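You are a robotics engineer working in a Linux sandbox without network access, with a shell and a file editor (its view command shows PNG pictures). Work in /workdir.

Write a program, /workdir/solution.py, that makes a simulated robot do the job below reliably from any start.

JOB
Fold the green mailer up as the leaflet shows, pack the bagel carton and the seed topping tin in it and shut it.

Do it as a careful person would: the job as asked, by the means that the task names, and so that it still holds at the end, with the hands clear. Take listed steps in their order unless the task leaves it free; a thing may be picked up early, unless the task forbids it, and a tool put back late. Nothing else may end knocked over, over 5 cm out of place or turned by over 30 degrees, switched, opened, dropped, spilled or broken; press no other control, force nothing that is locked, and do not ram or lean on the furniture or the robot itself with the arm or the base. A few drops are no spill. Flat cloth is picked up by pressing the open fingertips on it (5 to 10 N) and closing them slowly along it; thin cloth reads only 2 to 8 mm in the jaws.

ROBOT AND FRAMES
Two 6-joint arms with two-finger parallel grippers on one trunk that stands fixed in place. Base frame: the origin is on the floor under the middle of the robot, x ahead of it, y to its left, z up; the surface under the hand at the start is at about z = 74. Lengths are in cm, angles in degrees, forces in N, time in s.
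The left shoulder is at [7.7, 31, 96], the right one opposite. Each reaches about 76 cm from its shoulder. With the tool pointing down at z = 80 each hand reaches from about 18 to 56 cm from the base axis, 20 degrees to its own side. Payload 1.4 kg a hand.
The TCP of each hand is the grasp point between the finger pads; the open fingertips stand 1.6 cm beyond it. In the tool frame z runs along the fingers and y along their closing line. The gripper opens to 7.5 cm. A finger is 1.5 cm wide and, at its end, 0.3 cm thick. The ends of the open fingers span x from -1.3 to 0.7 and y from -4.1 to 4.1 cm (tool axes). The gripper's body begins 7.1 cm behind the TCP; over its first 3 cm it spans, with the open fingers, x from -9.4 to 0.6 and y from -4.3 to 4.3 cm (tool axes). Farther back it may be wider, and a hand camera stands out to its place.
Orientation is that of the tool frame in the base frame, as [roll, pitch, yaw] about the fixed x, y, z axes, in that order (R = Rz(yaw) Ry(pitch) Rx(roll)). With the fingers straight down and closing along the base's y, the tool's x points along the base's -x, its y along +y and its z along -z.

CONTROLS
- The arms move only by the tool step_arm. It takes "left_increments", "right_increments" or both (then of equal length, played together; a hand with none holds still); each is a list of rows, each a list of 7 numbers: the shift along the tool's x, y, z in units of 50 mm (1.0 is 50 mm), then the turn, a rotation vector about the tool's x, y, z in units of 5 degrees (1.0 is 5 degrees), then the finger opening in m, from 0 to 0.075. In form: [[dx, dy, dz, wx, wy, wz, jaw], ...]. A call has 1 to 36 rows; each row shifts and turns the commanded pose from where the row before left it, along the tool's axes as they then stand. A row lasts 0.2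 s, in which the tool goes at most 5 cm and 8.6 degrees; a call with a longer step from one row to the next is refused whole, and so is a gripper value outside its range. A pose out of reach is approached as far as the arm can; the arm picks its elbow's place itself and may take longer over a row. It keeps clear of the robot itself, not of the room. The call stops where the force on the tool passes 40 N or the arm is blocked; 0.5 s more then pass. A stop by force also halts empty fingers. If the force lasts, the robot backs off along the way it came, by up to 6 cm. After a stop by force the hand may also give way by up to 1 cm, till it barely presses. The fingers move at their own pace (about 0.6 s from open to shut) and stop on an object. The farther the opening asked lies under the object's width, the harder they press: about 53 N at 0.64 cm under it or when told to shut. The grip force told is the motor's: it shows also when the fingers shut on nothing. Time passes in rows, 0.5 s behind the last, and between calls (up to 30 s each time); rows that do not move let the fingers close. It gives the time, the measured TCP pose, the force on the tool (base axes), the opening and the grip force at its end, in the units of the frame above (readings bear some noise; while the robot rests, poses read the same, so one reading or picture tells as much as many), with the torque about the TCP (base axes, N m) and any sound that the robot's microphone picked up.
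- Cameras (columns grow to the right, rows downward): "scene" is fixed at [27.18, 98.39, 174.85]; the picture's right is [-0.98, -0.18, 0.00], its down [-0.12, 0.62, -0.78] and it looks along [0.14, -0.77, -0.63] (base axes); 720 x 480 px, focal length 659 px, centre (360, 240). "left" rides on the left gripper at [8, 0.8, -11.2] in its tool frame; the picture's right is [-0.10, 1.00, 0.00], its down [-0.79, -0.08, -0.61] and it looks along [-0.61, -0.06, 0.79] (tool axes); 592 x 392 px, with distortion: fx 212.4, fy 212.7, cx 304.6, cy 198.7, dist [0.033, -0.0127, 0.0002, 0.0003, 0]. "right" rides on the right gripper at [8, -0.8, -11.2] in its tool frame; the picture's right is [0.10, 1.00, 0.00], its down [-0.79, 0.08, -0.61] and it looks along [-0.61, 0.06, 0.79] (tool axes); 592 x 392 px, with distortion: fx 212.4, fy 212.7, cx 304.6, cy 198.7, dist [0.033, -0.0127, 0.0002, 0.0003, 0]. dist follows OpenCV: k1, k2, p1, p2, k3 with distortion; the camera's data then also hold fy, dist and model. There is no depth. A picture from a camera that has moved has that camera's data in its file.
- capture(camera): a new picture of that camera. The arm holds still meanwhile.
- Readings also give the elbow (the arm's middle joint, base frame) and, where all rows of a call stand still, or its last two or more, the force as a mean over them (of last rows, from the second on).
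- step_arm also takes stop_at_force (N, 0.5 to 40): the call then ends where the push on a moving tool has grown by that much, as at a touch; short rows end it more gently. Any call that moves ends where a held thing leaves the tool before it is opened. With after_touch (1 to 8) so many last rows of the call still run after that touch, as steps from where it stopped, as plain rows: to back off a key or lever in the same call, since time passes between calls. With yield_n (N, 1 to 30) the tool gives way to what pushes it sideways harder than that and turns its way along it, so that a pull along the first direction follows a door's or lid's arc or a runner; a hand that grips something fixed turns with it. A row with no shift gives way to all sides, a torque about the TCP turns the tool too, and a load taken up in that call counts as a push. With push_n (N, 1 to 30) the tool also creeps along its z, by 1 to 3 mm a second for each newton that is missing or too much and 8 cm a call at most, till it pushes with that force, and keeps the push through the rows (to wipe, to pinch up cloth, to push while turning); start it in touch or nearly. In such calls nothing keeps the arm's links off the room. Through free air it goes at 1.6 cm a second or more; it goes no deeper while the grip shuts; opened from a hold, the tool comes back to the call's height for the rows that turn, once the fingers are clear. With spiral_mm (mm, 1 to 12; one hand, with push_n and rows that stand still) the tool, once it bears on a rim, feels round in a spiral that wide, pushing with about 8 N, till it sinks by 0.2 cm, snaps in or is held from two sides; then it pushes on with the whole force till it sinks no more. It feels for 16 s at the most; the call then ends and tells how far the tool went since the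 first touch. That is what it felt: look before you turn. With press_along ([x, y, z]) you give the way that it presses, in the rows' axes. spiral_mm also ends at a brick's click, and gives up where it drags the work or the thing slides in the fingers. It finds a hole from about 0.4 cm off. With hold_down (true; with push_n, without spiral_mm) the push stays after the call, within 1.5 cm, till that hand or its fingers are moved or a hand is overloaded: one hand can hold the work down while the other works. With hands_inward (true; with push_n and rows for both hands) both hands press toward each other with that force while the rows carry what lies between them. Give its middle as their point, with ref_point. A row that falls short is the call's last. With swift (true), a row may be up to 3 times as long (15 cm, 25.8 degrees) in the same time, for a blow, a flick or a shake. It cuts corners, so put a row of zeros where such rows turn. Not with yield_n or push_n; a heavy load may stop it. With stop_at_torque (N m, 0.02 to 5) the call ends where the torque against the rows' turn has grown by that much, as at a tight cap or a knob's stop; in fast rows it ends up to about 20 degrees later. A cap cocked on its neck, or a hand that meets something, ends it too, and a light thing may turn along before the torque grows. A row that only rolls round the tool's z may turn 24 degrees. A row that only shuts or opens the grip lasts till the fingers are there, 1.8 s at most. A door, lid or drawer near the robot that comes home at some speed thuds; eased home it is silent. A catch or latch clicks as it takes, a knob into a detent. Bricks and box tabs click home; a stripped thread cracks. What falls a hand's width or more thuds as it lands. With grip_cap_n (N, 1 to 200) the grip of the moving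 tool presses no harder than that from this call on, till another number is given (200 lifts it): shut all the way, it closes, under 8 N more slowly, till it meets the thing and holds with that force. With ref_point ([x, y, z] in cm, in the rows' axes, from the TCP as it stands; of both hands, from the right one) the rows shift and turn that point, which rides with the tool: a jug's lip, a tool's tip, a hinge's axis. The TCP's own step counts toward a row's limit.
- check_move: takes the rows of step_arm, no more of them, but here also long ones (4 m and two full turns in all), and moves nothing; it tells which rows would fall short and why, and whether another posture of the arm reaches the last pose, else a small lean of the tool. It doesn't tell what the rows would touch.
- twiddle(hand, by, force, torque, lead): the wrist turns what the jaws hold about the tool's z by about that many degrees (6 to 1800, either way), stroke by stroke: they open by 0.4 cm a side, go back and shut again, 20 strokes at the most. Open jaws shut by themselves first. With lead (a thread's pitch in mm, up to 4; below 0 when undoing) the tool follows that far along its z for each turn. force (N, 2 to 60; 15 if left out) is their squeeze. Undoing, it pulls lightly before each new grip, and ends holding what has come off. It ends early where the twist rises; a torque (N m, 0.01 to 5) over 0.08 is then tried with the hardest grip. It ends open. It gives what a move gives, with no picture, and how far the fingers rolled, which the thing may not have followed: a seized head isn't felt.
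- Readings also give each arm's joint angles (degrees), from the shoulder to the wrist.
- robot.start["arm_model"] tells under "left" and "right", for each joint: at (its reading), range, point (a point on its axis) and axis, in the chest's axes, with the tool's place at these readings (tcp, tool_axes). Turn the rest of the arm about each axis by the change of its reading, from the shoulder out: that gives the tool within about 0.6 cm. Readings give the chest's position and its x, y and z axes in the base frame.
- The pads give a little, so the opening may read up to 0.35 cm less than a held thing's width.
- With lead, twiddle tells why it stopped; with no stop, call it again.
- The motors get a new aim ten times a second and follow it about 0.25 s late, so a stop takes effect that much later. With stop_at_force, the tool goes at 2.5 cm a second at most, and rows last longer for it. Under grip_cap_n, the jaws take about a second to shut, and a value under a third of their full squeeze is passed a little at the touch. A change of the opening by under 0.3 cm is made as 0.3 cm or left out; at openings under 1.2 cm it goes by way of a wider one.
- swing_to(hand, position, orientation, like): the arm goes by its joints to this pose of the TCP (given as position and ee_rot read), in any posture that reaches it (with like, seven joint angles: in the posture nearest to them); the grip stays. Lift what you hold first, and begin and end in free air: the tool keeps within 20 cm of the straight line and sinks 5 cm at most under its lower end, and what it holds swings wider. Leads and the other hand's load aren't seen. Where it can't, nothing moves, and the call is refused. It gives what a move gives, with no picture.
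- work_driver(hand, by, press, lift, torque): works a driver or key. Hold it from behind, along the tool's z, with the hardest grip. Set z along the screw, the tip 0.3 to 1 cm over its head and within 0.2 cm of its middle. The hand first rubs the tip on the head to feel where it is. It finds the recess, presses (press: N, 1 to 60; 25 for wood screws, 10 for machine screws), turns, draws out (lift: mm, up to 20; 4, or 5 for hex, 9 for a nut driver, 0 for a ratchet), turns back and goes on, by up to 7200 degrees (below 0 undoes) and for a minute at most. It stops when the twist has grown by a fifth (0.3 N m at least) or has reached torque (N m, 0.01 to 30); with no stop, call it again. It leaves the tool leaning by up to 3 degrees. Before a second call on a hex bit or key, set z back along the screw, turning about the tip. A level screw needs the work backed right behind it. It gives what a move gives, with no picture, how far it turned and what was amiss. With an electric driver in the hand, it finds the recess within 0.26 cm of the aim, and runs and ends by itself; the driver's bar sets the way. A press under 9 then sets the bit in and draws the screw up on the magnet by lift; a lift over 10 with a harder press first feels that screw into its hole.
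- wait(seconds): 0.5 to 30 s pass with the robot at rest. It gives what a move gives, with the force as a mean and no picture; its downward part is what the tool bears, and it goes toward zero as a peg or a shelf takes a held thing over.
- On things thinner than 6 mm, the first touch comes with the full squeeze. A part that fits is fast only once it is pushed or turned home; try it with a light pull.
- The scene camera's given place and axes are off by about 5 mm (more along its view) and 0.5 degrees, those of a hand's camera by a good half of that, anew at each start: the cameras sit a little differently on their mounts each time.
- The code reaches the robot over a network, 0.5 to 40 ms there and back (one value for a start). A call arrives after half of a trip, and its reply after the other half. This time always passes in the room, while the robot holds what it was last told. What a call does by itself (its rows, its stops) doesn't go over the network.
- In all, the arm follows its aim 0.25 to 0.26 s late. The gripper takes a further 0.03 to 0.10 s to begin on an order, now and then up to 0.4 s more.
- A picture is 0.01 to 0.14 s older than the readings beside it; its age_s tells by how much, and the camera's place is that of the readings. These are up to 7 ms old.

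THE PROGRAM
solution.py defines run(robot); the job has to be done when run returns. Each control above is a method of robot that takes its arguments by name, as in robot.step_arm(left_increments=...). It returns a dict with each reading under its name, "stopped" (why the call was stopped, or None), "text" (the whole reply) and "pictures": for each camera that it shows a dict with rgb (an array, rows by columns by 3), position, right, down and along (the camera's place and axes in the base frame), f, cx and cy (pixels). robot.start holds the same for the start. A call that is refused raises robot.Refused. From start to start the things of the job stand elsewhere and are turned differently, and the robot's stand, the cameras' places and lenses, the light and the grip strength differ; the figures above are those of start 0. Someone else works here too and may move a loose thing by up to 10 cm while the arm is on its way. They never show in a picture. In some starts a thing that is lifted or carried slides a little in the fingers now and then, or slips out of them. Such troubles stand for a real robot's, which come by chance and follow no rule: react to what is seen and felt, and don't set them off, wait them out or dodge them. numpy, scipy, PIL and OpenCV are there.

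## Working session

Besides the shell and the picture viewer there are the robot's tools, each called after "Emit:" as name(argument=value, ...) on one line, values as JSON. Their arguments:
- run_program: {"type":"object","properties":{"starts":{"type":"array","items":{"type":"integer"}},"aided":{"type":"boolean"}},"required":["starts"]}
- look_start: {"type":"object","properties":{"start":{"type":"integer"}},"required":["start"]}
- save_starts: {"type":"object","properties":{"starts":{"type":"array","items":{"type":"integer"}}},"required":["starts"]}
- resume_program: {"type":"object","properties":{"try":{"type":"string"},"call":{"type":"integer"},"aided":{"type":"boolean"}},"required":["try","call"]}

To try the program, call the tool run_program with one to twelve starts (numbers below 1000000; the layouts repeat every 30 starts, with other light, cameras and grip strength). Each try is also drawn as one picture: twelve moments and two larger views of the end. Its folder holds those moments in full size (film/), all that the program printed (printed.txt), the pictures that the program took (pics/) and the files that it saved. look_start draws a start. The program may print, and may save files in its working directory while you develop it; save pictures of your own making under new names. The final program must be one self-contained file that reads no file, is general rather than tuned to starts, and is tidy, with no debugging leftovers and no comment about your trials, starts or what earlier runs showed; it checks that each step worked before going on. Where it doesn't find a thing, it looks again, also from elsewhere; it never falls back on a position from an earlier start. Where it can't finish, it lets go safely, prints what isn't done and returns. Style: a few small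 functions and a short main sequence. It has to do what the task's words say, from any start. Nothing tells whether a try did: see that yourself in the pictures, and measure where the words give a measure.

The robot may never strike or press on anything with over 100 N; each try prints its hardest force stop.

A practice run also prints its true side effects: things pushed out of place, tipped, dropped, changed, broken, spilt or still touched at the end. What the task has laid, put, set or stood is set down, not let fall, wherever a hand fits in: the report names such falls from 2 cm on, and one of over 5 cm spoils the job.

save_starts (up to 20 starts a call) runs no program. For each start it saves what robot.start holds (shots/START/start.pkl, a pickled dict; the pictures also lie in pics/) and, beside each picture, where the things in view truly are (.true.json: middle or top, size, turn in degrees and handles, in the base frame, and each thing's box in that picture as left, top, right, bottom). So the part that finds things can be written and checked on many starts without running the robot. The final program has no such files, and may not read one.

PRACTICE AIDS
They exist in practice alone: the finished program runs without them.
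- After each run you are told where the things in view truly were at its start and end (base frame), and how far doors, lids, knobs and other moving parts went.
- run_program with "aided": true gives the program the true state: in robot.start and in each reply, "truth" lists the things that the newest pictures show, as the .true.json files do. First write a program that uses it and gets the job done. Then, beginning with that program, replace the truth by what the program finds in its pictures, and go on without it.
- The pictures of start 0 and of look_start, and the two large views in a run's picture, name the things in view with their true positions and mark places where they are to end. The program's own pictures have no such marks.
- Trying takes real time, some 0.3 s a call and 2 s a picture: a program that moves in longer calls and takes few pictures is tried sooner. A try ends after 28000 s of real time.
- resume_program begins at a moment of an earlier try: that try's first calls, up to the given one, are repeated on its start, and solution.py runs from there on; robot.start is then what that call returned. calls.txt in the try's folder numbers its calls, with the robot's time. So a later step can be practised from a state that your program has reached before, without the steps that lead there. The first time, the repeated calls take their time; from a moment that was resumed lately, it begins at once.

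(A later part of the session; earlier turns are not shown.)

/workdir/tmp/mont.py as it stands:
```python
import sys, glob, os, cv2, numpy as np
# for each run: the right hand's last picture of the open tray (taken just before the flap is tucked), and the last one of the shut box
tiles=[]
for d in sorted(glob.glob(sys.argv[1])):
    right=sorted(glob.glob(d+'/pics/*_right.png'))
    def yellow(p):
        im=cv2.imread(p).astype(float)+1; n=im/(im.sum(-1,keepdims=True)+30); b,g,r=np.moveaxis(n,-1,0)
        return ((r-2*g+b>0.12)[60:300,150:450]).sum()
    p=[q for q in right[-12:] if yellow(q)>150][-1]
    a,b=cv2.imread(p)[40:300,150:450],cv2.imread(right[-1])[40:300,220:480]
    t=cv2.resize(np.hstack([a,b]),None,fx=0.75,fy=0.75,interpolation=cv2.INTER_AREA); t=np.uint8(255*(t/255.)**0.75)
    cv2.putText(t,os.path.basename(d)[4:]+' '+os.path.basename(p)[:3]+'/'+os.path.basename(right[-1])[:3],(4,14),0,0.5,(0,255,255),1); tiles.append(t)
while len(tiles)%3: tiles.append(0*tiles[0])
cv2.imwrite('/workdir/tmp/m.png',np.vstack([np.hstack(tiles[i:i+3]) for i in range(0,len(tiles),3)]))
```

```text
truly, at the start (base frame, cm): green mailer middle [33.4, -6.3, 74.1], turned -58.0 degrees; bagel carton middle [38.2, 25.1, 75.1], turned 175.0 degrees; green mailer inside top [33.8, -6.1, 74.3], turned -58.0 degrees; seed topping tin middle [35.2, -39.5, 74.8], turned -95.0 degrees; green mailer left back ear middle [34.7, 8.0, 74.1], turned to 0.0 degrees (shut 90.0, open 0.0); green mailer left wall top middle [25.0, 7.3, 74.1], turned to 0.0 degrees (shut 90.0, open 0.0); green mailer left outer wall middle [26.8, 4.3, 74.1], turned to -0.0 degrees (shut 90.0, open 0.0); green mailer left inner wall middle [23.1, 10.2, 74.1], turned to 0.0 degrees (shut 90.0, open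 0.0); green mailer right front ear middle [32.1, -20.6, 74.1], turned to -0.0 degrees (shut 90.0, open 0.0); green mailer left lid wing middle [42.7, 11.9, 74.1], turned to 0.0 degrees (shut 90.0, open 0.0); green mailer right outer wall middle [40.0, -16.9, 74.1], turned to -0.0 degrees (shut 90.0, open 0.0); green mailer right wall top middle [41.9, -19.9, 74.1], turned to 0.0 degrees (shut 90.0, open 0.0); green mailer right inner wall middle [43.7, -22.8, 74.1], turned to 0.0 degrees (shut 90.0, open 0.0); green mailer back wall middle [40.9, -1.6, 74.1], turned to -0.0 degrees (shut 90.0, open 0.0); green mailer front wall middle [26.0, -10.9, 74.1], turned to 0.0 degrees (shut 90.0, open 0.0); green mailer left front ear middle [20.0, -1.1, 74.1], turned to -0.0 degrees (shut 90.0, open 0.0)
truly, at the end (base frame, cm): green mailer right wall top middle [39.0, -10.1, 80.5], turned to 79.4 degrees (shut 90.0, open 0.0); green mailer left wall top middle [40.0, 7.9, 80.5], turned to 86.3 degrees (shut 90.0, open 0.0); green mailer right outer wall middle [39.0, -10.4, 77.3], turned to 89.7 degrees (shut 90.0, open 0.0); green mailer left outer wall middle [40.0, 8.3, 77.3], turned to 89.6 degrees (shut 90.0, open 0.0); green mailer right inner wall middle [39.0, -9.7, 77.5], turned to 99.8 degrees (shut 90.0, open 0.0); green mailer left inner wall middle [40.0, 7.6, 77.4], turned to 93.0 degrees (shut 90.0, open 0.0); green mailer lid middle [39.6, -1.1, 80.2], turned to 91.2 degrees (shut 90.0, open 0.0); green mailer front wall middle [33.8, -0.7, 77.3], turned to 89.2 degrees (shut 90.0, open 0.0); green mailer tuck flap middle [34.1, -0.8, 77.2], turned to 88.3 degrees (shut 90.0, open 0.0); green mailer back wall middle [45.1, -1.4, 77.3], turned to 91.2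 degrees (shut 90.0, open 0.0); leaflet middle [76.5, -8.1, 87.3], turned -93.0 degrees
truly, parts that move: green mailer left back ear turns from 90 (shut) to 0 (open) degrees: 0 at the start, 0 to 172 on the way, 89.5 at the end; green mailer left wall top turns from 90 (shut) to 0 (open) degrees: 0 at the start, 0 to 92.2 on the way, 86.3 at the end; green mailer left outer wall turns from 90 (shut) to 0 (open) degrees: -0 at the start, -0 to 90.4 on the way, 89.6 at the end; green mailer left inner wall turns from 90 (shut) to 0 (open) degrees: 0 at the start, 0 to 108.2 on the way, 93 at the end; green mailer right front ear turns from 90 (shut) to 0 (open) degrees: -0 at the start, -44.7 to 172 on the way, 89.5 at the end; green mailer left lid wing turns from 90 (shut) to 0 (open) degrees: 0 at the start, 0 to 172 on the way, 102.1 at the end; green mailer right outer wall turns from 90 (shut) to 0 (open) degrees: -0 at the start, -0 to 90.4 on the way, 89.7 at the end; green mailer right wall top turns from 90 (shut) to 0 (open) degrees: 0 at the start, 0 to 90.7 on the way, 79.4 at the end
The mailer is folded, packed and shut.

start 136: the program ran to its end; ended at 540 s after 440 calls; force stops 0; side effects: none; picture: runs/113_start136/film.png
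truly, at the start (base frame, cm): green mailer middle [34.8, -3.0, 74.1], turned -127.0 degrees; bagel carton middle [48.3, 30.5, 75.1], turned 86.0 degrees; green mailer inside top [35.2, -3.2, 74.3], turned -127.0 degrees; seed topping tin middle [29.8, -44.8, 74.8], turned 103.0 degrees; green mailer right back ear middle [34.9, -17.4, 74.1], turned to 0.0 degrees (shut 90.0, open 0.0); green mailer right inner wall middle [23.2, -18.5, 74.1], turned to 0.0 degrees (shut 90.0, open 0.0); green mailer right wall top middle [25.2, -15.8, 74.1], turned to 0.0 degrees (shut 90.0, open 0.0); green mailer right outer wall middle [27.3, -13.0, 74.1], turned to -0.0 degrees (shut 90.0, open 0.0); green mailer right lid wing middle [42.5, -21.9, 74.1], turned to 0.0 degrees (shut 90.0, open 0.0); green mailer back wall middle [41.9, -8.3, 74.1], turned to -0.0 degrees (shut 90.0, open 0.0); green mailer right front ear middle [21.0, -7.0, 74.1], turned to -0.0 degrees (shut 90.0, open 0.0); green mailer lid middle [48.8, -13.5, 74.1], turned to -0.0 degrees (shut 90.0, open 0.0); green mailer tuck flap middle [55.4, -18.4, 74.1], turned to -0.0 degrees (shut 90.0, open 0.0); green mailer front wall middle [27.8, 2.3, 74.1], turned to 0.0 degrees (shut 90.0, open 0.0); green mailer left back ear middle [48.7, 1.0, 74.1], turned to 0.0 degrees (shut 90.0, open 0.0); green mailer left lid wing middle [55.1, -5.1, 74.1], turned to 0.0 degrees (shut 90.0, open 0.0)
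truly, at the end (base frame, cm): green mailer middle [39.0, -0.5, 74.1], turned -92.0 degrees; green mailer left wall top middle [39.3, 8.6, 80.5], turned to 82.6 degrees (shut 90.0, open 0.0); green mailer right wall top middle [38.6, -9.5, 80.5], turned to 79.0 degrees (shut 90.0, open 0.0); green mailer left outer wall middle [39.3, 8.9, 77.3], turned to 89.6 degrees (shut 90.0, open 0.0); green mailer right outer wall middle [38.6, -9.8, 77.3], turned to 89.7 degrees (shut 90.0, open 0.0); green mailer left inner wall middle [39.3, 8.2, 77.4], turned to 96.7 degrees (shut 90.0, open 0.0); green mailer right inner wall middle [38.6, -9.1, 77.5], turned to 100.2 degrees (shut 90.0, open 0.0); green mailer lid middle [39.0, -0.5, 80.2], turned to 91.4 degrees (shut 90.0, open 0.0); green mailer front wall middle [33.3, -0.2, 77.3], turned to 89.3 degrees (shut 90.0, open 0.0); green mailer tuck flap middle [33.6, -0.2, 77.2], turned to 88.2 degrees (shut 90.0, open 0.0); green mailer back wall middle [44.6, -0.7, 77.3], turned to 91.0 degrees (shut 90.0, open 0.0); leaflet middle [75.7, -5.2, 87.3], turned -91.0 degrees
truly, parts that move: green mailer right back ear turns from 90 (shut) to 0 (open) degrees: 0 at the start, 0 to 172 on the way, 89.5 at the end; green mailer right inner wall turns from 90 (shut) to 0 (open) degrees: 0 at the start, 0 to 111.3 on the way, 100.2 at the end; green mailer right wall top turns from 90 (shut) to 0 (open) degrees: 0 at the start, 0 to 87.1 on the way, 79 at the end; green mailer right outer wall turns from 90 (shut) to 0 (open) degrees: -0 at the start, -0 to 90.5 on the way, 89.7 at the end; green mailer right lid wing turns from 90 (shut) to 0 (open) degrees: 0 at the start, 0 to 172 on the way, 103.2 at the end; green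 mailer back wall turns from 90 (shut) to 0 (open) degrees: -0 at the start, -0.1 to 91 on the way, 91 at the end; green mailer right front ear turns from 90 (shut) to 0 (open) degrees: -0 at the start, -39.5 to 172 on the way, 89.5 at the end; green mailer lid turns from 90 (shut) to 0 (open) degrees: -0 at the start, -25.7 to 91.4 on the way, 91.4 at the end
The mailer is folded, packed and shut.

start 137: the program ran to its end; ended at 536 s after 435 calls; force stops 0; side effects: none; picture: runs/113_start137/film.png
truly, at the start (base frame, cm): green mailer middle [46.4, 2.2, 74.1], turned -86.0 degrees; bagel carton middle [45.0, 44.2, 75.1], turned 13.0 degrees; green mailer inside top [46.8, 2.2, 74.3], turned -86.0 degrees; seed topping tin middle [38.1, -24.6, 74.8], turned 55.0 degrees; green mailer right front ear middle [38.7, -9.9, 74.1], turned to -0.0 degrees (shut 90.0, open 0.0); green mailer front wall middle [37.7, 1.5, 74.1], turned to 0.0 degrees (shut 90.0, open 0.0); green mailer right outer wall middle [47.4, -10.2, 74.1], turned to -0.0 degrees (shut 90.0, open 0.0); green mailer right wall top middle [47.7, -13.7, 74.1], turned to 0.0 degrees (shut 90.0, open 0.0); green mailer left front ear middle [36.9, 13.0, 74.1], turned to -0.0 degrees (shut 90.0, open 0.0); green mailer right inner wall middle [47.9, -17.1, 74.1], turned to 0.0 degrees (shut 90.0, open 0.0); green mailer left outer wall middle [45.5, 14.7, 74.1], turned to -0.0 degrees (shut 90.0, open 0.0); green mailer left wall top middle [45.2, 18.2, 74.1], turned to 0.0 degrees (shut 90.0, open 0.0); green mailer left inner wall middle [44.9, 21.6, 74.1], turned to 0.0 degrees (shut 90.0, open 0.0); green mailer right back ear middle [56.0, -8.6, 74.1], turned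 to 0.0 degrees (shut 90.0, open 0.0); green mailer back wall middle [55.2, 2.9, 74.1], turned to -0.0 degrees (shut 90.0, open 0.0); green mailer left back ear middle [54.2, 14.3, 74.1], turned to 0.0 degrees (shut 90.0, open 0.0)
truly, at the end (base frame, cm): green mailer left wall top middle [40.5, 7.8, 80.5], turned to 89.3 degrees (shut 90.0, open 0.0); green mailer right wall top middle [39.4, -10.2, 80.5], turned to 79.9 degrees (shut 90.0, open 0.0); green mailer left outer wall middle [40.5, 8.1, 77.3], turned to 89.6 degrees (shut 90.0, open 0.0); green mailer right outer wall middle [39.4, -10.5, 77.3], turned to 89.6 degrees (shut 90.0, open 0.0); green mailer left inner wall middle [40.5, 7.4, 77.4], turned to 90.1 degrees (shut 90.0, open 0.0); green mailer right inner wall middle [39.5, -9.8, 77.5], turned to 99.3 degrees (shut 90.0, open 0.0); green mailer left lid wing middle [40.5, 6.5, 77.9], turned to 102.1 degrees (shut 90.0, open 0.0); green mailer lid middle [40.0, -1.2, 80.2], turned to 91.4 degrees (shut 90.0, open 0.0); green mailer front wall middle [34.3, -0.9, 77.3], turned to 89.3 degrees (shut 90.0, open 0.0); green mailer tuck flap middle [34.6, -0.9, 77.2], turned to 88.2 degrees (shut 90.0, open 0.0)
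truly, parts that move: green mailer right front ear turns from 90 (shut) to 0 (open) degrees: -0 at the start, -40.9 to 172 on the way, 89.5 at the end; green mailer front wall turns from 90 (shut) to 0 (open) degrees: 0 at the start, 0 to 150.6 on the way, 89.3 at the end; green mailer right outer wall turns from 90 (shut) to 0 (open) degrees: -0 at the start, -0 to 90.4 on the way, 89.6 at the end; green mailer right wall top turns from 90 (shut) to 0 (open) degrees: 0 at the start, 0 to 90.2 on the way, 79.9 at the end; green mailer left front ear turns from 90 (shut) to 0 (open) degrees: -0 at the start, -40.9 to 172 on the way, 89.5 at the end; green mailer right inner wall turns from 90 (shut) to 0 (open) degrees: 0 at the start, -0.1 to 111.4 on the way, 99.3 at the end; green mailer left outer wall turns from 90 (shut) to 0 (open) degrees: -0 at the start, -0 to 90.4 on the way, 89.6 at the end; green mailer left wall top turns from 90 (shut) to 0 (open) degrees: 0 at the start, 0 to 92.3 on the way, 89.3 at the end
The mailer is folded, packed and shut.

start 138: the program ran to its end; ended at 543 s after 432 calls; force stops 0; side effects: none; picture: runs/113_start138/film.png
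truly, at the start (base frame, cm): green mailer middle [41.3, -10.3, 74.1], turned -115.0 degrees; bagel carton middle [32.3, 18.2, 75.1], turned -128.0 degrees; green mailer inside top [41.7, -10.5, 74.3], turned -115.0 degrees; seed topping tin middle [44.2, -33.4, 74.8], turned -66.0 degrees; green mailer left front ear middle [38.3, 3.8, 74.1], turned to -0.0 degrees (shut 90.0, open 0.0); green mailer front wall middle [33.4, -6.6, 74.1], turned to 0.0 degrees (shut 90.0, open 0.0); green mailer left outer wall middle [46.6, 1.0, 74.1], turned to -0.0 degrees (shut 90.0, open 0.0); green mailer left wall top middle [48.1, 4.2, 74.1], turned to 0.0 degrees (shut 90.0, open 0.0); green mailer left inner wall middle [49.5, 7.3, 74.1], turned to 0.0 degrees (shut 90.0, open 0.0); green mailer right front ear middle [28.6, -17.1, 74.1], turned to -0.0 degrees (shut 90.0, open 0.0); green mailer left back ear middle [54.0, -3.5, 74.1], turned to 0.0 degrees (shut 90.0, open 0.0); green mailer right outer wall middle [36.1, -21.6, 74.1], turned to -0.0 degrees (shut 90.0, open 0.0); green mailer back wall middle [49.3, -14.0, 74.1], turned to -0.0 degrees (shut 90.0, open 0.0); green mailer right inner wall middle [33.1, -27.9, 74.1], turned to 0.0 degrees (shut 90.0, open 0.0); green mailer right wall top middle [34.6, -24.8, 74.1], turned to 0.0 degrees (shut 90.0, open 0.0); green mailer right back ear middle [44.3, -24.4, 74.1], turned to 0.0 degrees (shut 90.0, open 0.0)
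truly, at the end (base frame, cm): green mailer left wall top middle [40.3, 7.5, 80.5], turned to 85.0 degrees (shut 90.0, open 0.0); green mailer right wall top middle [39.8, -10.6, 80.5], turned to 79.4 degrees (shut 90.0, open 0.0); green mailer left outer wall middle [40.4, 7.8, 77.3], turned to 89.6 degrees (shut 90.0, open 0.0); green mailer right outer wall middle [39.7, -10.9, 77.3], turned to 89.7 degrees (shut 90.0, open 0.0); green mailer right inner wall middle [39.8, -10.2, 77.5], turned to 99.9 degrees (shut 90.0, open 0.0); green mailer left inner wall middle [40.3, 7.1, 77.4], turned to 94.3 degrees (shut 90.0, open 0.0); green mailer lid middle [40.1, -1.6, 80.2], turned to 91.2 degrees (shut 90.0, open 0.0); green mailer tuck flap middle [34.7, -1.4, 77.2], turned to 88.4 degrees (shut 90.0, open 0.0); green mailer front wall middle [34.4, -1.4, 77.3], turned to 89.2 degrees (shut 90.0, open 0.0); green mailer back wall middle [45.6, -1.7, 77.3], turned to 91.2 degrees (shut 90.0, open 0.0); leaflet middle [81.8, -17.0, 87.3], turned -89.0 degrees
truly, parts that move: green mailer left front ear turns from 90 (shut) to 0 (open) degrees: -0 at the start, -37.6 to 172 on the way, 89.5 at the end; green mailer front wall turns from 90 (shut) to 0 (open) degrees: 0 at the start, 0 to 149.9 on the way, 89.2 at the end; green mailer left outer wall turns from 90 (shut) to 0 (open) degrees: -0 at the start, -0 to 90.4 on the way, 89.6 at the end; green mailer left wall top turns from 90 (shut) to 0 (open) degrees: 0 at the start, 0 to 87.6 on the way, 85 at the end; green mailer left inner wall turns from 90 (shut) to 0 (open) degrees: 0 at the start, 0 to 107.8 on the way, 94.3 at the end; green mailer right front ear turns from 90 (shut) to 0 (open) degrees: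 -0 at the start, -37.6 to 172 on the way, 89.5 at the end; green mailer left back ear turns from 90 (shut) to 0 (open) degrees: 0 at the start, 0 to 172 on the way, 89.5 at the end; green mailer right outer wall turns from 90 (shut) to 0 (open) degrees: -0 at the start, -0 to 90.4 on the way, 89.7 at the end
The mailer is folded, packed and shut.

start 139: the program ran to its end; ended at 552 s after 448 calls; force stops 0; side effects: none; picture: runs/113_start139/film.png
truly, at the start (base frame, cm): green mailer middle [47.1, -4.1, 74.1], turned -139.0 degrees; bagel carton middle [39.6, 23.3, 75.1], turned 93.0 degrees; green mailer inside top [47.3, -4.4, 74.3], turned -139.0 degrees; seed topping tin middle [36.5, -30.5, 74.8], turned -178.0 degrees; green mailer front wall middle [41.3, 2.5, 74.1], turned to 0.0 degrees (shut 90.0, open 0.0); green mailer right front ear middle [32.7, -5.2, 74.1], turned to -0.0 degrees (shut 90.0, open 0.0); green mailer left front ear middle [50.0, 10.0, 74.1], turned to -0.0 degrees (shut 90.0, open 0.0); green mailer right outer wall middle [37.7, -12.4, 74.1], turned to -0.0 degrees (shut 90.0, open 0.0); green mailer left outer wall middle [56.5, 4.1, 74.1], turned to -0.0 degrees (shut 90.0, open 0.0); green mailer right wall top middle [35.1, -14.7, 74.1], turned to 0.0 degrees (shut 90.0, open 0.0); green mailer left wall top middle [59.1, 6.4, 74.1], turned to 0.0 degrees (shut 90.0, open 0.0); green mailer right inner wall middle [32.5, -16.9, 74.1], turned to 0.0 degrees (shut 90.0, open 0.0); green mailer left inner wall middle [61.7, 8.7, 74.1], turned to 0.0 degrees (shut 90.0, open 0.0); green mailer back wall middle [52.9, -10.8, 74.1], turned to -0.0 degrees (shut 90.0, open 0.0); green mailer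 right back ear middle [44.1, -18.2, 74.1], turned to 0.0 degrees (shut 90.0, open 0.0); green mailer right lid wing middle [50.7, -24.2, 74.1], turned to 0.0 degrees (shut 90.0, open 0.0)
truly, at the end (base frame, cm): green mailer right wall top middle [39.1, -10.3, 80.5], turned to 79.4 degrees (shut 90.0, open 0.0); green mailer left wall top middle [40.3, 7.7, 80.5], turned to 80.1 degrees (shut 90.0, open 0.0); green mailer right outer wall middle [39.1, -10.6, 77.3], turned to 89.7 degrees (shut 90.0, open 0.0); green mailer left outer wall middle [40.3, 8.0, 77.3], turned to 89.6 degrees (shut 90.0, open 0.0); green mailer right inner wall middle [39.1, -9.9, 77.5], turned to 99.8 degrees (shut 90.0, open 0.0); green mailer left inner wall middle [40.3, 7.3, 77.5], turned to 99.1 degrees (shut 90.0, open 0.0); green mailer lid middle [39.7, -1.3, 80.2], turned to 91.2 degrees (shut 90.0, open 0.0); green mailer front wall middle [34.0, -0.9, 77.3], turned to 89.2 degrees (shut 90.0, open 0.0); green mailer tuck flap middle [34.3, -0.9, 77.2], turned to 88.4 degrees (shut 90.0, open 0.0)
truly, parts that move: green mailer front wall turns from 90 (shut) to 0 (open) degrees: 0 at the start, 0 to 150 on the way, 89.2 at the end; green mailer right front ear turns from 90 (shut) to 0 (open) degrees: -0 at the start, -39.1 to 172 on the way, 89.5 at the end; green mailer left front ear turns from 90 (shut) to 0 (open) degrees: -0 at the start, -39.1 to 172 on the way, 89.5 at the end; green mailer right outer wall turns from 90 (shut) to 0 (open) degrees: -0 at the start, -0 to 90.4 on the way, 89.7 at the end; green mailer left outer wall turns from 90 (shut) to 0 (open) degrees: -0 at the start, -0 to 90.4 on the way, 89.6 at the end; green mailer right wall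 top turns from 90 (shut) to 0 (open) degrees: 0 at the start, 0 to 88 on the way, 79.4 at the end; green mailer left wall top turns from 90 (shut) to 0 (open) degrees: 0 at the start, 0 to 90.6 on the way, 80.1 at the end; green mailer right inner wall turns from 90 (shut) to 0 (open) degrees: 0 at the start, 0 to 110.8 on the way, 99.8 at the end
The mailer is folded, packed and shut.

start 140: the program ran to its end; ended at 544 s after 432 calls; force stops 0; side effects: none; picture: runs/113_start140/film.png
truly, at the start (base frame, cm): green mailer middle [46.4, -5.0, 74.1], turned -85.0 degrees; bagel carton middle [51.9, 32.2, 75.1], turned -96.0 degrees; green mailer inside top [46.8, -4.9, 74.3], turned -85.0 degrees; seed topping tin middle [65.1, -36.6, 74.8], turned -48.0 degrees; green mailer right inner wall middle [48.2, -24.3, 74.1], turned to 0.0 degrees (shut 90.0, open 0.0); green mailer right wall top middle [47.9, -20.9, 74.1], turned to 0.0 degrees (shut 90.0, open 0.0); green mailer right front ear middle [38.8, -17.2, 74.1], turned to -0.0 degrees (shut 90.0, open 0.0); green mailer left inner wall middle [44.5, 14.3, 74.1], turned to 0.0 degrees (shut 90.0, open 0.0)
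truly, at the end (base frame, cm): green mailer left wall top middle [39.8, 7.3, 80.5], turned to 81.2 degrees (shut 90.0, open 0.0); green mailer right wall top middle [38.8, -10.7, 80.5], turned to 78.2 degrees (shut 90.0, open 0.0); green mailer left outer wall middle [39.8, 7.7, 77.3], turned to 89.6 degrees (shut 90.0, open 0.0); green mailer right outer wall middle [38.8, -11.0, 77.3], turned to 89.7 degrees (shut 90.0, open 0.0); green mailer left inner wall middle [39.7, 6.9, 77.5], turned to 98.1 degrees (shut 90.0, open 0.0); green mailer right inner wall middle [38.8, -10.3, 77.5], turned to 101.0 degrees (shut 90.0, open 0.0); green mailer lid middle [39.3, -1.7, 80.2], turned to 91.3 degrees (shut 90.0, open 0.0); green mailer front wall middle [33.6, -1.4, 77.3], turned to 89.3 degrees (shut 90.0, open 0.0); green mailer tuck flap middle [33.9, -1.4, 77.2], turned to 88.3 degrees (shut 90.0, open 0.0)
truly, parts that move: green mailer right inner wall turns from 90 (shut) to 0 (open) degrees: 0 at the start, 0 to 111.1 on the way, 101 at the end; green mailer right wall top turns from 90 (shut) to 0 (open) degrees: 0 at the start, 0 to 88.3 on the way, 78.2 at the end; green mailer right front ear turns from 90 (shut) to 0 (open) degrees: -0 at the start, -38.8 to 172 on the way, 89.5 at the end; green mailer left inner wall turns from 90 (shut) to 0 (open) degrees: 0 at the start, 0 to 111.4 on the way, 98.1 at the end; green mailer right outer wall turns from 90 (shut) to 0 (open) degrees: -0 at the start, -0 to 90.4 on the way, 89.7 at the end; green mailer left wall top turns from 90 (shut) to 0 (open) degrees: 0 at the start, 0 to 92.5 on the way, 81.2 at the end; green mailer left front ear turns from 90 (shut) to 0 (open) degrees: -0 at the start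, -38.8 to 172 on the way, 89.5 at the end; green mailer left outer wall turns from 90 (shut) to 0 (open) degrees: -0 at the start, -0 to 90.4 on the way, 89.6 at the end
The mailer is folded, packed and shut.

start 141: the program ran to its end; ended at 628 s after 520 calls; force stops 0; side effects: none; picture: runs/113_start141/film.png
truly, at the start (base frame, cm): green mailer middle [36.9, 1.4, 74.1], turned -62.0 degrees; bagel carton middle [38.1, 30.0, 75.1], turned -174.0 degrees; green mailer inside top [37.2, 1.5, 74.3], turned -62.0 degrees; seed topping tin middle [36.8, -31.9, 74.8], turned 65.0 degrees; green mailer right front ear middle [34.5, -12.9, 74.1], turned to -0.0 degrees (shut 90.0, open 0.0); green mailer front wall middle [29.1, -2.7, 74.1], turned to 0.0 degrees (shut 90.0, open 0.0); green mailer right outer wall middle [42.7, -9.7, 74.1], turned to -0.0 degrees (shut 90.0, open 0.0); green mailer right wall top middle [44.3, -12.8, 74.1], turned to 0.0 degrees (shut 90.0, open 0.0); green mailer right inner wall middle [45.9, -15.8, 74.1], turned to 0.0 degrees (shut 90.0, open 0.0); green mailer right back ear middle [49.9, -4.8, 74.1], turned to 0.0 degrees (shut 90.0, open 0.0); green mailer left front ear middle [23.8, 7.5, 74.1], turned to -0.0 degrees (shut 90.0, open 0.0); green mailer back wall middle [44.7, 5.5, 74.1], turned to -0.0 degrees (shut 90.0, open 0.0); green mailer left outer wall middle [31.0, 12.4, 74.1], turned to -0.0 degrees (shut 90.0, open 0.0); green mailer left wall top middle [29.4, 15.5, 74.1], turned to 0.0 degrees (shut 90.0, open 0.0); green mailer left inner wall middle [27.8, 18.5, 74.1], turned to 0.0 degrees (shut 90.0, open 0.0); green mailer right lid wing middle [57.2, 0.2, 74.1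], turned to 0.0 degrees (shut 90.0, open 0.0)
truly, at the end (base frame, cm): green mailer right wall top middle [38.2, -9.4, 80.5], turned to 79.9 degrees (shut 90.0, open 0.0); green mailer left wall top middle [38.8, 8.6, 80.5], turned to 80.1 degrees (shut 90.0, open 0.0); green mailer right outer wall middle [38.2, -9.7, 77.3], turned to 89.6 degrees (shut 90.0, open 0.0); green mailer right inner wall middle [38.2, -9.0, 77.5], turned to 99.4 degrees (shut 90.0, open 0.0); green mailer left outer wall middle [38.8, 9.0, 77.3], turned to 89.6 degrees (shut 90.0, open 0.0); green mailer left inner wall middle [38.8, 8.3, 77.5], turned to 99.2 degrees (shut 90.0, open 0.0); green mailer lid middle [38.5, -0.4, 80.2], turned to 91.2 degrees (shut 90.0, open 0.0); green mailer tuck flap middle [33.1, -0.2, 77.2], turned to 88.4 degrees (shut 90.0, open 0.0); green mailer front wall middle [32.8, -0.2, 77.3], turned to 89.2 degrees (shut 90.0, open 0.0)
truly, parts that move: green mailer right front ear turns from 90 (shut) to 0 (open) degrees: -0 at the start, -50 to 172 on the way, 89.5 at the end; green mailer front wall turns from 90 (shut) to 0 (open) degrees: 0 at the start, 0 to 152.9 on the way, 89.2 at the end; green mailer right outer wall turns from 90 (shut) to 0 (open) degrees: -0 at the start, -0 to 90.4 on the way, 89.6 at the end; green mailer right wall top turns from 90 (shut) to 0 (open) degrees: 0 at the start, 0 to 90.1 on the way, 79.9 at the end; green mailer right inner wall turns from 90 (shut) to 0 (open) degrees: 0 at the start, 0 to 107.3 on the way, 99.4 at the end; green mailer right back ear turns from 90 (shut) to 0 (open) degrees: 0 at the start, 0 to 172 on the way, 89.5 at the end; green mailer left front ear turns from 90 (shut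) to 0 (open) degrees: -0 at the start, -50 to 172 on the way, 89.5 at the end; green mailer back wall turns from 90 (shut) to 0 (open) degrees: -0 at the start, -0 to 91.2 on the way, 91.2 at the end
Trouble: something slipped from the fingers
Trouble: something slipped from the fingers
The mailer is folded, packed and shut.

start 142: the program ran to its end; ended at 541 s after 432 calls; force stops 0; side effects: none; picture: runs/113_start142/film.png
truly, at the start (base frame, cm): green mailer middle [34.2, -14.4, 74.1], turned -106.0 degrees; bagel carton middle [27.9, 19.5, 75.1], turned 107.0 degrees; green mailer inside top [34.6, -14.5, 74.3], turned -106.0 degrees; seed topping tin middle [36.1, -43.4, 74.8], turned -12.0 degrees; green mailer left front ear middle [29.2, -0.9, 74.1], turned to -0.0 degrees (shut 90.0, open 0.0); green mailer left outer wall middle [37.8, -2.4, 74.1], turned to -0.0 degrees (shut 90.0, open 0.0); green mailer right wall top middle [29.8, -29.8, 74.1], turned to 0.0 degrees (shut 90.0, open 0.0); green mailer right inner wall middle [28.8, -33.0, 74.1], turned to 0.0 degrees (shut 90.0, open 0.0); green mailer left wall top middle [38.7, 0.9, 74.1], turned to 0.0 degrees (shut 90.0, open 0.0); green mailer front wall middle [25.8, -12.0, 74.1], turned to 0.0 degrees (shut 90.0, open 0.0); green mailer right outer wall middle [30.7, -26.4, 74.1], turned to -0.0 degrees (shut 90.0, open 0.0); green mailer right front ear middle [22.7, -23.0, 74.1], turned to -0.0 degrees (shut 90.0, open 0.0); green mailer left inner wall middle [39.7, 4.2, 74.1], turned to 0.0 degrees (shut 90.0, open 0.0); green mailer right back ear middle [39.3, -27.9, 74.1], turned to 0.0 degrees (shut 90.0, open 0.0); green mailer left back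 ear middle [45.8, -5.8, 74.1], turned to 0.0 degrees (shut 90.0, open 0.0); green mailer back wall middle [42.7, -16.9, 74.1], turned to -0.0 degrees (shut 90.0, open 0.0)
truly, at the end (base frame, cm): green mailer right wall top middle [39.0, -9.1, 80.5], turned to 79.7 degrees (shut 90.0, open 0.0); green mailer left wall top middle [39.9, 8.9, 80.5], turned to 81.6 degrees (shut 90.0, open 0.0); green mailer right outer wall middle [38.9, -9.5, 77.3], turned to 89.6 degrees (shut 90.0, open 0.0); green mailer right inner wall middle [39.0, -8.8, 77.5], turned to 99.5 degrees (shut 90.0, open 0.0); green mailer left outer wall middle [39.9, 9.2, 77.3], turned to 89.6 degrees (shut 90.0, open 0.0); green mailer left inner wall middle [39.9, 8.5, 77.5], turned to 97.6 degrees (shut 90.0, open 0.0); green mailer lid middle [39.4, -0.1, 80.2], turned to 91.3 degrees (shut 90.0, open 0.0); green mailer front wall middle [33.7, 0.2, 77.3], turned to 89.2 degrees (shut 90.0, open 0.0); green mailer tuck flap middle [34.0, 0.1, 77.2], turned to 88.3 degrees (shut 90.0, open 0.0); leaflet middle [77.2, -0.6, 87.3], turned -92.0 degrees
truly, parts that move: green mailer left front ear turns from 90 (shut) to 0 (open) degrees: -0 at the start, -53.7 to 172 on the way, 89.5 at the end; green mailer left outer wall turns from 90 (shut) to 0 (open) degrees: -0 at the start, -0 to 90.4 on the way, 89.6 at the end; green mailer right wall top turns from 90 (shut) to 0 (open) degrees: 0 at the start, 0 to 91.1 on the way, 79.7 at the end; green mailer right inner wall turns from 90 (shut) to 0 (open) degrees: 0 at the start, 0 to 111.6 on the way, 99.5 at the end; green mailer left wall top turns from 90 (shut) to 0 (open) degrees: 0 at the start, 0 to 91.1 on the way, 81.6 at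 the end; green mailer front wall turns from 90 (shut) to 0 (open) degrees: 0 at the start, 0 to 154.2 on the way, 89.2 at the end; green mailer right outer wall turns from 90 (shut) to 0 (open) degrees: -0 at the start, -0 to 90.5 on the way, 89.6 at the end; green mailer right front ear turns from 90 (shut) to 0 (open) degrees: -0 at the start, -53.7 to 172 on the way, 89.5 at the end
The mailer is folded, packed and shut.

start 143: the program ran to its end; ended at 554 s after 443 calls; force stops 0; side effects: none; picture: runs/113_start143/film.png
truly, at the start (base frame, cm): green mailer middle [42.6, -0.1, 74.1], turned 167.0 degrees; bagel carton middle [49.5, 29.8, 75.1], turned 142.0 degrees; green mailer inside top [42.5, -0.5, 74.3], turned 167.0 degrees; seed topping tin middle [42.7, -36.3, 74.8], turned -90.0 degrees; green mailer right lid wing middle [28.3, -14.7, 74.1], turned to 0.0 degrees (shut 90.0, open 0.0); green mailer right back ear middle [29.4, -5.9, 74.1], turned to 0.0 degrees (shut 90.0, open 0.0); green mailer lid middle [38.6, -17.1, 74.1], turned to -0.0 degrees (shut 90.0, open 0.0); green mailer back wall middle [40.6, -8.7, 74.1], turned to -0.0 degrees (shut 90.0, open 0.0); green mailer tuck flap middle [36.7, -25.1, 74.1], turned to -0.0 degrees (shut 90.0, open 0.0); green mailer right outer wall middle [30.4, 2.8, 74.1], turned to -0.0 degrees (shut 90.0, open 0.0); green mailer right wall top middle [27.0, 3.6, 74.1], turned to 0.0 degrees (shut 90.0, open 0.0); green mailer right inner wall middle [23.7, 4.3, 74.1], turned to 0.0 degrees (shut 90.0, open 0.0); green mailer left lid wing middle [48.8, -19.5, 74.1], turned to 0.0 degrees (shut 90.0, open 0.0); green mailer left back ear middle [51.8, -11.1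, 74.1], turned to 0.0 degrees (shut 90.0, open 0.0); green mailer right front ear middle [33.3, 11.0, 74.1], turned to -0.0 degrees (shut 90.0, open 0.0); green mailer front wall middle [44.6, 8.5, 74.1], turned to 0.0 degrees (shut 90.0, open 0.0)
truly, at the end (base frame, cm): green mailer left wall top middle [39.0, 8.0, 80.5], turned to 81.4 degrees (shut 90.0, open 0.0); green mailer right wall top middle [39.1, -10.0, 80.5], turned to 79.0 degrees (shut 90.0, open 0.0); green mailer left outer wall middle [39.0, 8.3, 77.3], turned to 89.6 degrees (shut 90.0, open 0.0); green mailer right outer wall middle [39.1, -10.4, 77.3], turned to 89.7 degrees (shut 90.0, open 0.0); green mailer left inner wall middle [39.0, 7.6, 77.5], turned to 97.8 degrees (shut 90.0, open 0.0); green mailer right inner wall middle [39.1, -9.7, 77.5], turned to 100.2 degrees (shut 90.0, open 0.0); green mailer lid middle [39.1, -1.0, 80.2], turned to 91.3 degrees (shut 90.0, open 0.0); green mailer tuck flap middle [33.7, -1.0, 77.2], turned to 88.3 degrees (shut 90.0, open 0.0); green mailer front wall middle [33.4, -1.0, 77.3], turned to 89.3 degrees (shut 90.0, open 0.0); green mailer back wall middle [44.7, -1.0, 77.3], turned to 91.1 degrees (shut 90.0, open 0.0); leaflet middle [77.4, -0.3, 87.3], turned -92.0 degrees
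truly, parts that move: green mailer right lid wing turns from 90 (shut) to 0 (open) degrees: 0 at the start, 0 to 172 on the way, 103.2 at the end; green mailer right back ear turns from 90 (shut) to 0 (open) degrees: 0 at the start, 0 to 172 on the way, 89.5 at the end; green mailer lid turns from 90 (shut) to 0 (open) degrees: -0 at the start, -23.7 to 91.3 on the way, 91.3 at the end; green mailer back wall turns from 90 (shut) to 0 (open) degrees: -0 at the start, -0.2 to 91.1 on the way, 91.1 at the end; green mailer tuck flap turns from 90 (shut) to 0 (open) degrees: -0 at the start, -0.1 to 115.2 on the way, 88.3 at the end; green mailer right outer wall turns from 90 (shut) to 0 (open) degrees: -0 at the start, -0 to 90.4 on the way, 89.7 at the end; green mailer right wall top turns from 90 (shut) to 0 (open) degrees: 0 at the start, 0 to 89.4 on the way, 79 at the end; green mailer right inner wall turns from 90 (shut) to 0 (open) degrees: 0 at the start, 0 to 111.6 on the way, 100.2 at the end
The mailer is folded, packed and shut.
```

```bash
cd /workdir && python3 tmp/mont.py 'runs/113_*' && cat runs/113_start133/printed.txt && echo ---- && cat runs/113_start141/printed.txt && ls runs/113_start133 && grep -n -i -E "stop|block|slip|left the|thud" runs/113_start133/calls.txt | head -30; echo ----; grep -n -i -E "stop|block|slip|left the|thud" runs/113_start141/calls.txt | head -30; head -5 runs/113_start133/calls.txt
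```

```text
Trouble: an arm was stopped
Trouble: something slipped from the fingers
The mailer is folded, packed and shut.
----
Trouble: something slipped from the fingers
Trouble: something slipped from the fingers
The mailer is folded, packed and shut.
calls.txt
film
film.png
pics
printed.txt
solution.py
----
1 4.0 s step_arm
2 4.0 s capture
3 7.5 s step_arm
4 7.5 s capture
5 7.6 s capture
```

View /workdir/tmp/m.png

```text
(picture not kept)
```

```bash
cd /workdir && grep -n -E "an arm was stopped|something slipped|^def |^class " solution.py
```

```text
19:class Trouble(Exception):
23:def unit(a):
28:def turn(axis, degrees):
34:def rotation(vector):
38:def rotvec(matrix):
42:def frame(z, x):
49:def wrap(degrees):
66:class Arm:
166:class Hands:
250:                    raise Trouble("something slipped from the fingers" if slip else "an arm was stopped")
298:def whole(half):
302:def cut_panels():
323:def along_edges(outline, step=0.6):
339:def place_of(state):
344:def flat(x, y, yaw):
348:class Shape:
384:class View:
477:def white_in(picture):
484:def sample(image, pixels):
488:def spot(views, state, yaws):
503:def fit(views, guess, spread, plays, reaches):
529:class Eyes:
582:def polar(radius, degrees):
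586:def raised(v, degrees):
591:class Bench:
704:def until(done, tries, what):
716:class Item:
779:def search(bench, item):
796:def off_centre(bench, item):
804:def pick(bench, item):
832:def park(bench, item, room):
848:def in_tray(bench, item, floor):
857:def pack(bench, item, floor):
880:def hub_of(state):
886:def reach_out(arm, tip):
891:def stand_back(hands, *arms):
899:def spot_blank(views):
903:def survey(bench, views):
914:def table_edge(views):
927:def working_state(views, state):
936:def room_for_items(state, goal):
950:def touch_down(tip, r, force):
954:def slide(bench, shift, spin):
971:def find_blank(bench):
981:def bring(bench, goal):
993:def lay_out(bench, items):
1017:class Flap:
1030:def pinch(hands, arm, what, cap=200):
1035:def peel(bench, arm, flap):
1044:def fold_over(bench, arm, flap):
1053:def stand_back_ear(bench, arm, other):
1075:def loosen_front_wall(bench):
1094:def crease_front_wall(bench):
1113:def stand_front_wall(bench):
1123:def square_up(bench):
1138:def fold_front_ear(bench, arm, other):
1160:def raise_back_wall(bench):
1189:def raise_side(bench, arm, other, hold, pitch):
1207:def over_wall(angle, lean, jaw=7.4):
1214:def roll_side(bench, arm):
1224:def leave_side(bench, arm):
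1230:def lock_side(bench, arm):
1245:def grip_wall(bench, arm):
1250:def hold_right_wall(bench):
1260:def fold_side(bench, arm, other, take_hold):
1289:def crease_wing(bench, arm):
1301:def fold_wings(bench):
1324:def on_lid(lid, tuck, along, out=0.0, u=2, **style):
1330:def hold_down(bench, arm):
1339:def check_hold(arm):
1344:def crease_tuck(bench, arm):
1357:def tuck_in(bench, arm):
1371:def press_lid(bench, arm):
1385:def shut_lid(bench):
1414:def withdraw(hands, arm):
1430:def let_all_go(bench):
1438:def attempt(bench, step, *arguments):
1452:def run(robot):
```

```bash
cd /workdir && sed -n 225,296p solution.py && sed -n 775,878p solution.py && sed -n 1410,1473p solution.py
```

```text
                if len(ends) + n > 36:
                    break
                ends += [i] * (n - 1) + [i + 1]
                for arm, (p, r, jaw) in goals.items():
                    p0, r0 = arm.command
                    spin = rotvec(r0.T @ r) / n
                    for k in range(n):
                        shift = (r0 @ rotation(k * spin)).T @ (p - p0) / n
                        rows[arm].append([*map(float, shift / 5), *map(float, spin / 5), float(jaw) / 100])
                    arm.command = p, r
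            try:
                reply = self.robot.step_arm(**{arm.side + "_increments": r for arm, r in rows.items()}, **options)
            except self.robot.Refused as refusal:
                raise Trouble(str(refusal))
            for arm in self.arms:
                arm.read(reply)
            self.clicks += reply["text"].count("click")
            done = ends[-1]
            if reply["stopped"] or "out of reach" in reply["text"]:
                slip = re.search(r"row (\d+) \((\w+) hand.*left the tool", reply["stopped"] or "")
                for arm in self.arms if reply["stopped"] else poses:
                    arm.command, arm.adrift = arm.reading, True
                if not slip or getattr(self, slip[2]).jaw < 0.5:
                    for arm in self.arms:
                        arm.aim = arm.q.copy()
                    raise Trouble("something slipped from the fingers" if slip else "an arm was stopped")
                done = ends[int(slip[1]) - 1]

    def keeps_clear(self, arm, tip, r):
        """Whether the arm can swing to a pose without meeting the robot itself."""
        poses = [arm.command] + [arm.chain(q)[:2] for q, _, _ in self.swing(arm, tip, r)[::-4][::-1]]
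        rows = [[*map(float, r0.T @ (p1 - p0) / 5), *map(float, rotvec(r0.T @ r1) / 5), float(arm.jaw) / 100]
                for (p0, r0), (p1, r1) in zip(poses, poses[1:])]
        text = self.robot.check_move(**{arm.side + "_increments": rows})["text"]
        return "would meet" not in text

    def anchor(self, arm):
        """A stop leaves the commanded pose known only roughly; this sets it anew.  For a hand in free air."""
        if arm.adrift:
            with suppress(self.robot.Refused):
                p, r = arm.command
                arm.read(self.robot.swing_to(hand=arm.side, position=p.tolist(), like=list(arm.posture),
                                             orientation=Rotation.from_matrix(r).as_euler("xyz", degrees=True).tolist()))
                arm.adrift = False

    def go(self, arm, *waypoints, **pace):
        self.play({arm: self.line(arm, waypoints, **pace)})

    def grip(self, arm, jaw, cap=200):
        """Opens or shuts the fingers where they are and gives the opening that they came to."""
        arm.jaw, before = jaw, np.inf
        while abs(arm.width - before) > 0.1:
            before = arm.width
            self.send({arm: [(*arm.command, jaw)]}, grip_cap_n=cap)
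            if abs(arm.width - jaw) < 0.3:
                break
        return arm.width

    def settle(self, *arms, within=0.15):
        """Repeats the last aim until the fingertips are there."""
        for _ in range(3):
            off = [a for a in arms if np.linalg.norm(a.pose()[0] - a.pose(a.aim)[0]) > within]
            if not off:
                break
            self.play({a: [(a.aim, a.jaw, None)] for a in off})


# ---------------------------------------------------------------- the mailer's shape

CARD, WALL, LID = 0.3, 6.3, 10.97
FRONT, BACK, SIDE, EAR, WING = -5.65, 5.66, 9.32, 9.0, 8.22     # where the creases lie

                if all(arm.reaches(tip + up * Z, r) for up in (0, 8)) and hands.keeps_clear(arm, tip - 0.7 * (X + Z), r):
                    return tip, r, lean


def search(bench, item):
    """Finds the item with the scene camera, or else with its hand's camera from several places."""
    hands, arm = bench.hands, getattr(bench.hands, item.side)

    def seen(camera):
        item.pose = item.find(bench.eyes.take(camera))
        return item.pose is not None
    if seen("scene"):
        return
    for x, y in (26, 28), (30, 44), (42, 34), (30, 16), (26, 56):
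        tip = np.array([x, -arm.sign * y, TABLE + 20])
        hands.play({arm: hands.swing(arm, tip, reach_out(arm, tip), 7.5)})
        if seen(arm.side) or seen("scene"):
            return
    raise Trouble(f"the {item.name} is not to be seen")


def off_centre(bench, item):
    """How far the held item's middle lies from the fingertips, as the hand's camera shows it."""
    arm = getattr(bench.hands, item.side)
    tip = arm.pose()[0]
    pose = item.find(bench.eyes.take(arm.side), tip[2] - TABLE - item.hold)
    return 0 * Z if pose is None else np.r_[pose[:2] - tip[:2], 0]


def pick(bench, item):
    """Takes hold of the item where the hand's camera shows it; gives the fingers' lean."""
    hands, arm = bench.hands, getattr(bench.hands, item.side)
    for _ in range(8):
        before, grasp = item.pose, item.grasp(hands, item.pose)
        if grasp is None:
            raise Trouble(f"the {item.name} is out of reach")
        hands.play({arm: hands.swing(arm, grasp[0] + 7 * Z, grasp[1], 7.5)}, grip_cap_n=200)
        item.pose = item.find(bench.eyes.take(arm.side))
        if item.pose is None:
            stand_back(hands, arm)
            search(bench, item)
            continue
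        grasp = np.linalg.norm((item.pose - before)[:2]) < 2 and item.grasp(hands, item.pose, grasp[2:])
        if grasp and np.linalg.norm(rotvec(grasp[1] @ arm.pose()[1].T)) < 25:
            tip, r, lean = grasp
            hands.go(arm, (tip + 3 * Z, r), (tip + 2.5 * Z, r), (tip, r), speed=2)
            hands.settle(arm)
            if arm.pose()[0][2] < tip[2] + 0.45 and abs(hands.grip(arm, 0, 10) - item.size[1]) < 0.5:
                off = off_centre(bench, item)
                if np.linalg.norm(off) < 1.5:
                    return lean
                item.pose = item.pose + off
            hands.grip(arm, 7.5)
            bench.rise(arm, 7)
    raise Trouble(f"the {item.name} could not be gripped")


def park(bench, item, room):
    """Moves the item, just off the table, to the nearest place with room round it."""
    hands, arm = bench.hands, getattr(bench.hands, item.side)
    lean = pick(bench, item)
    places = np.argwhere(room.T > item.radius + 4) + CORNER
    for x, y in sorted(places, key=lambda place: np.linalg.norm(place - item.pose[:2]))[::3]:
        grasp = item.grasp(hands, (x, y, 0), [lean])
        if grasp:
            (start, r0), (tip, r, _) = arm.pose(), grasp
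            hands.go(arm, (start + 1.2 * Z, r0), (tip + 1.2 * Z, r), (tip + 0.1 * Z, r), speed=1.5)
            item.pose = np.array([x, y, 0])
            break
    hands.grip(arm, 7.5)
    bench.rise(arm, 8)


def in_tray(bench, item, floor):
    """Whether the hand's camera shows the item in the tray, on something that high."""
    arm, style = getattr(bench.hands, item.side), dict(lean=15, roll=90, over=9, jaw=6.4, speed=3)
    bench.go(arm, (0, -2, 10), **style)
    pose = item.find(bench.eyes.take(arm.side), floor)
    bench.aside(arm, 1)
    return pose is not None and np.all(np.abs(turn(Z, -bench.state[2])[:2, :2] @ (pose - bench.state[:3])[:2]) < [7, 5])


def pack(bench, item, floor):
    """Sets the item down in the tray, with the hand tipped forward to keep the wrist off the lid."""
    hands, arm = bench.hands, getattr(bench.hands, item.side)
    other, v, w = hands.arms[arm is hands.left], 0.6, floor + item.hold + 0.3
    for _ in until(lambda: in_tray(bench, item, floor), 3, f"the {item.name} is not in the mailer"):
        bench.go(arm, (26, -4, 13), lean=15, roll=90, jaw=7)
        style = dict(lean=pick(bench, item), roll=90, fold=(np.array([0, v, w]), turn(X, 9)))
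        tip, r = arm.pose()
        hands.go(arm, (tip + 2 * Z, r), (tip + 4 * Z, r), speed=2)
        hands.play({arm: hands.swing(arm, *bench.way(arm, (25, -2, 5), **style)[:2])})
        bench.look(other)
        bench.go(arm, (20, -2, 9.5), (10, -1, 10), (0, 0, 10), (0, v, 8.5), speed=2.5, **style)
        u = np.clip(-arm.sign * off_centre(bench, item) @ place_of(bench.state)[1][:, 0], -3, 3)
        bench.go(arm, (u, v, 8.5), **style)
        hands.settle(arm)
        bench.go(arm, (u, v, w + 1), (u, v, w), speed=1.2, **style)
        jaw = item.size[1] + 0.8
        hands.grip(arm, jaw)
        bench.go(arm, (u, v, w + 2), (u, v, 7), jaw=jaw, speed=2, **style)


# ---------------------------------------------------------------- bringing the blank before the robot


# ---------------------------------------------------------------- the job

def withdraw(hands, arm):
    """Sets down an item that the hand holds, lets go and rises; each part is tried whatever stopped the others."""
    tip, r = arm.pose()
    with suppress(Trouble):
        if arm.jaw == 0 and arm.width > 4:
            hands.play({arm: hands.line(arm, [(np.r_[tip[:2], TABLE + 1], r)], 1)}, stop_at_force=10)
    with suppress(Trouble):
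        hands.go(arm, arm.pose())
    with suppress(Trouble):
        if arm.width > 0.1:
            hands.grip(arm, np.clip(arm.width + 0.8, 5, 7.5))
    with suppress(Trouble):
        tip, r = arm.pose()
        hands.go(arm, (tip + 3 * Z, r), (tip + 12 * Z, r))


def let_all_go(bench):
    for arm in bench.hands.arms:
        withdraw(bench.hands, arm)
    for arm in bench.hands.arms:
        with suppress(Trouble):
            stand_back(bench.hands, arm) if bench.home is None else bench.aside(arm, 1)


def attempt(bench, step, *arguments):
    """Does a step; after a trouble it lets go, looks at the mailer anew and starts the step again."""
    for i in range(4):
        try:
            if i and bench.home is not None:
                bench.look(*bench.hands.arms)
            step(bench, *arguments)
            return True
        except (Trouble, bench.hands.robot.Refused) as trouble:
            print("Trouble:", trouble)
            let_all_go(bench)
    return False


def run(robot):
    hands = Hands(robot)
    bench = Bench(hands, Eyes(hands))
    left, right = hands.arms
    carton, tin = Item("bagel carton", (11.8, 5.6, 2.2), "left"), Item("seed topping tin", (5.4, 5.4, 1.7), "right")
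    steps = {"laying the blank out": (lay_out, (carton, tin)),
             "the left back ear": (stand_back_ear, left, right),
             "the right back ear": (stand_back_ear, right, left),
             "the front wall": (stand_front_wall,),
             "the right front ear": (fold_front_ear, right, left),
             "the left front ear": (fold_front_ear, left, right),
             "the back and right walls": (fold_side, right, left, raise_back_wall),
             "the left wall": (fold_side, left, right, hold_right_wall),
             "packing the carton": (pack, carton, CARD),
             "packing the tin": (pack, tin, CARD + carton.size[2]),
             "the lid's wings": (fold_wings,),
             "shutting the lid": (shut_lid,)}
    for i, step in enumerate(steps.values()):
        if not attempt(bench, *step):
            print("Not done:", ", ".join(list(steps)[i:]))
            return
    print("The mailer is folded, packed and shut.")
```

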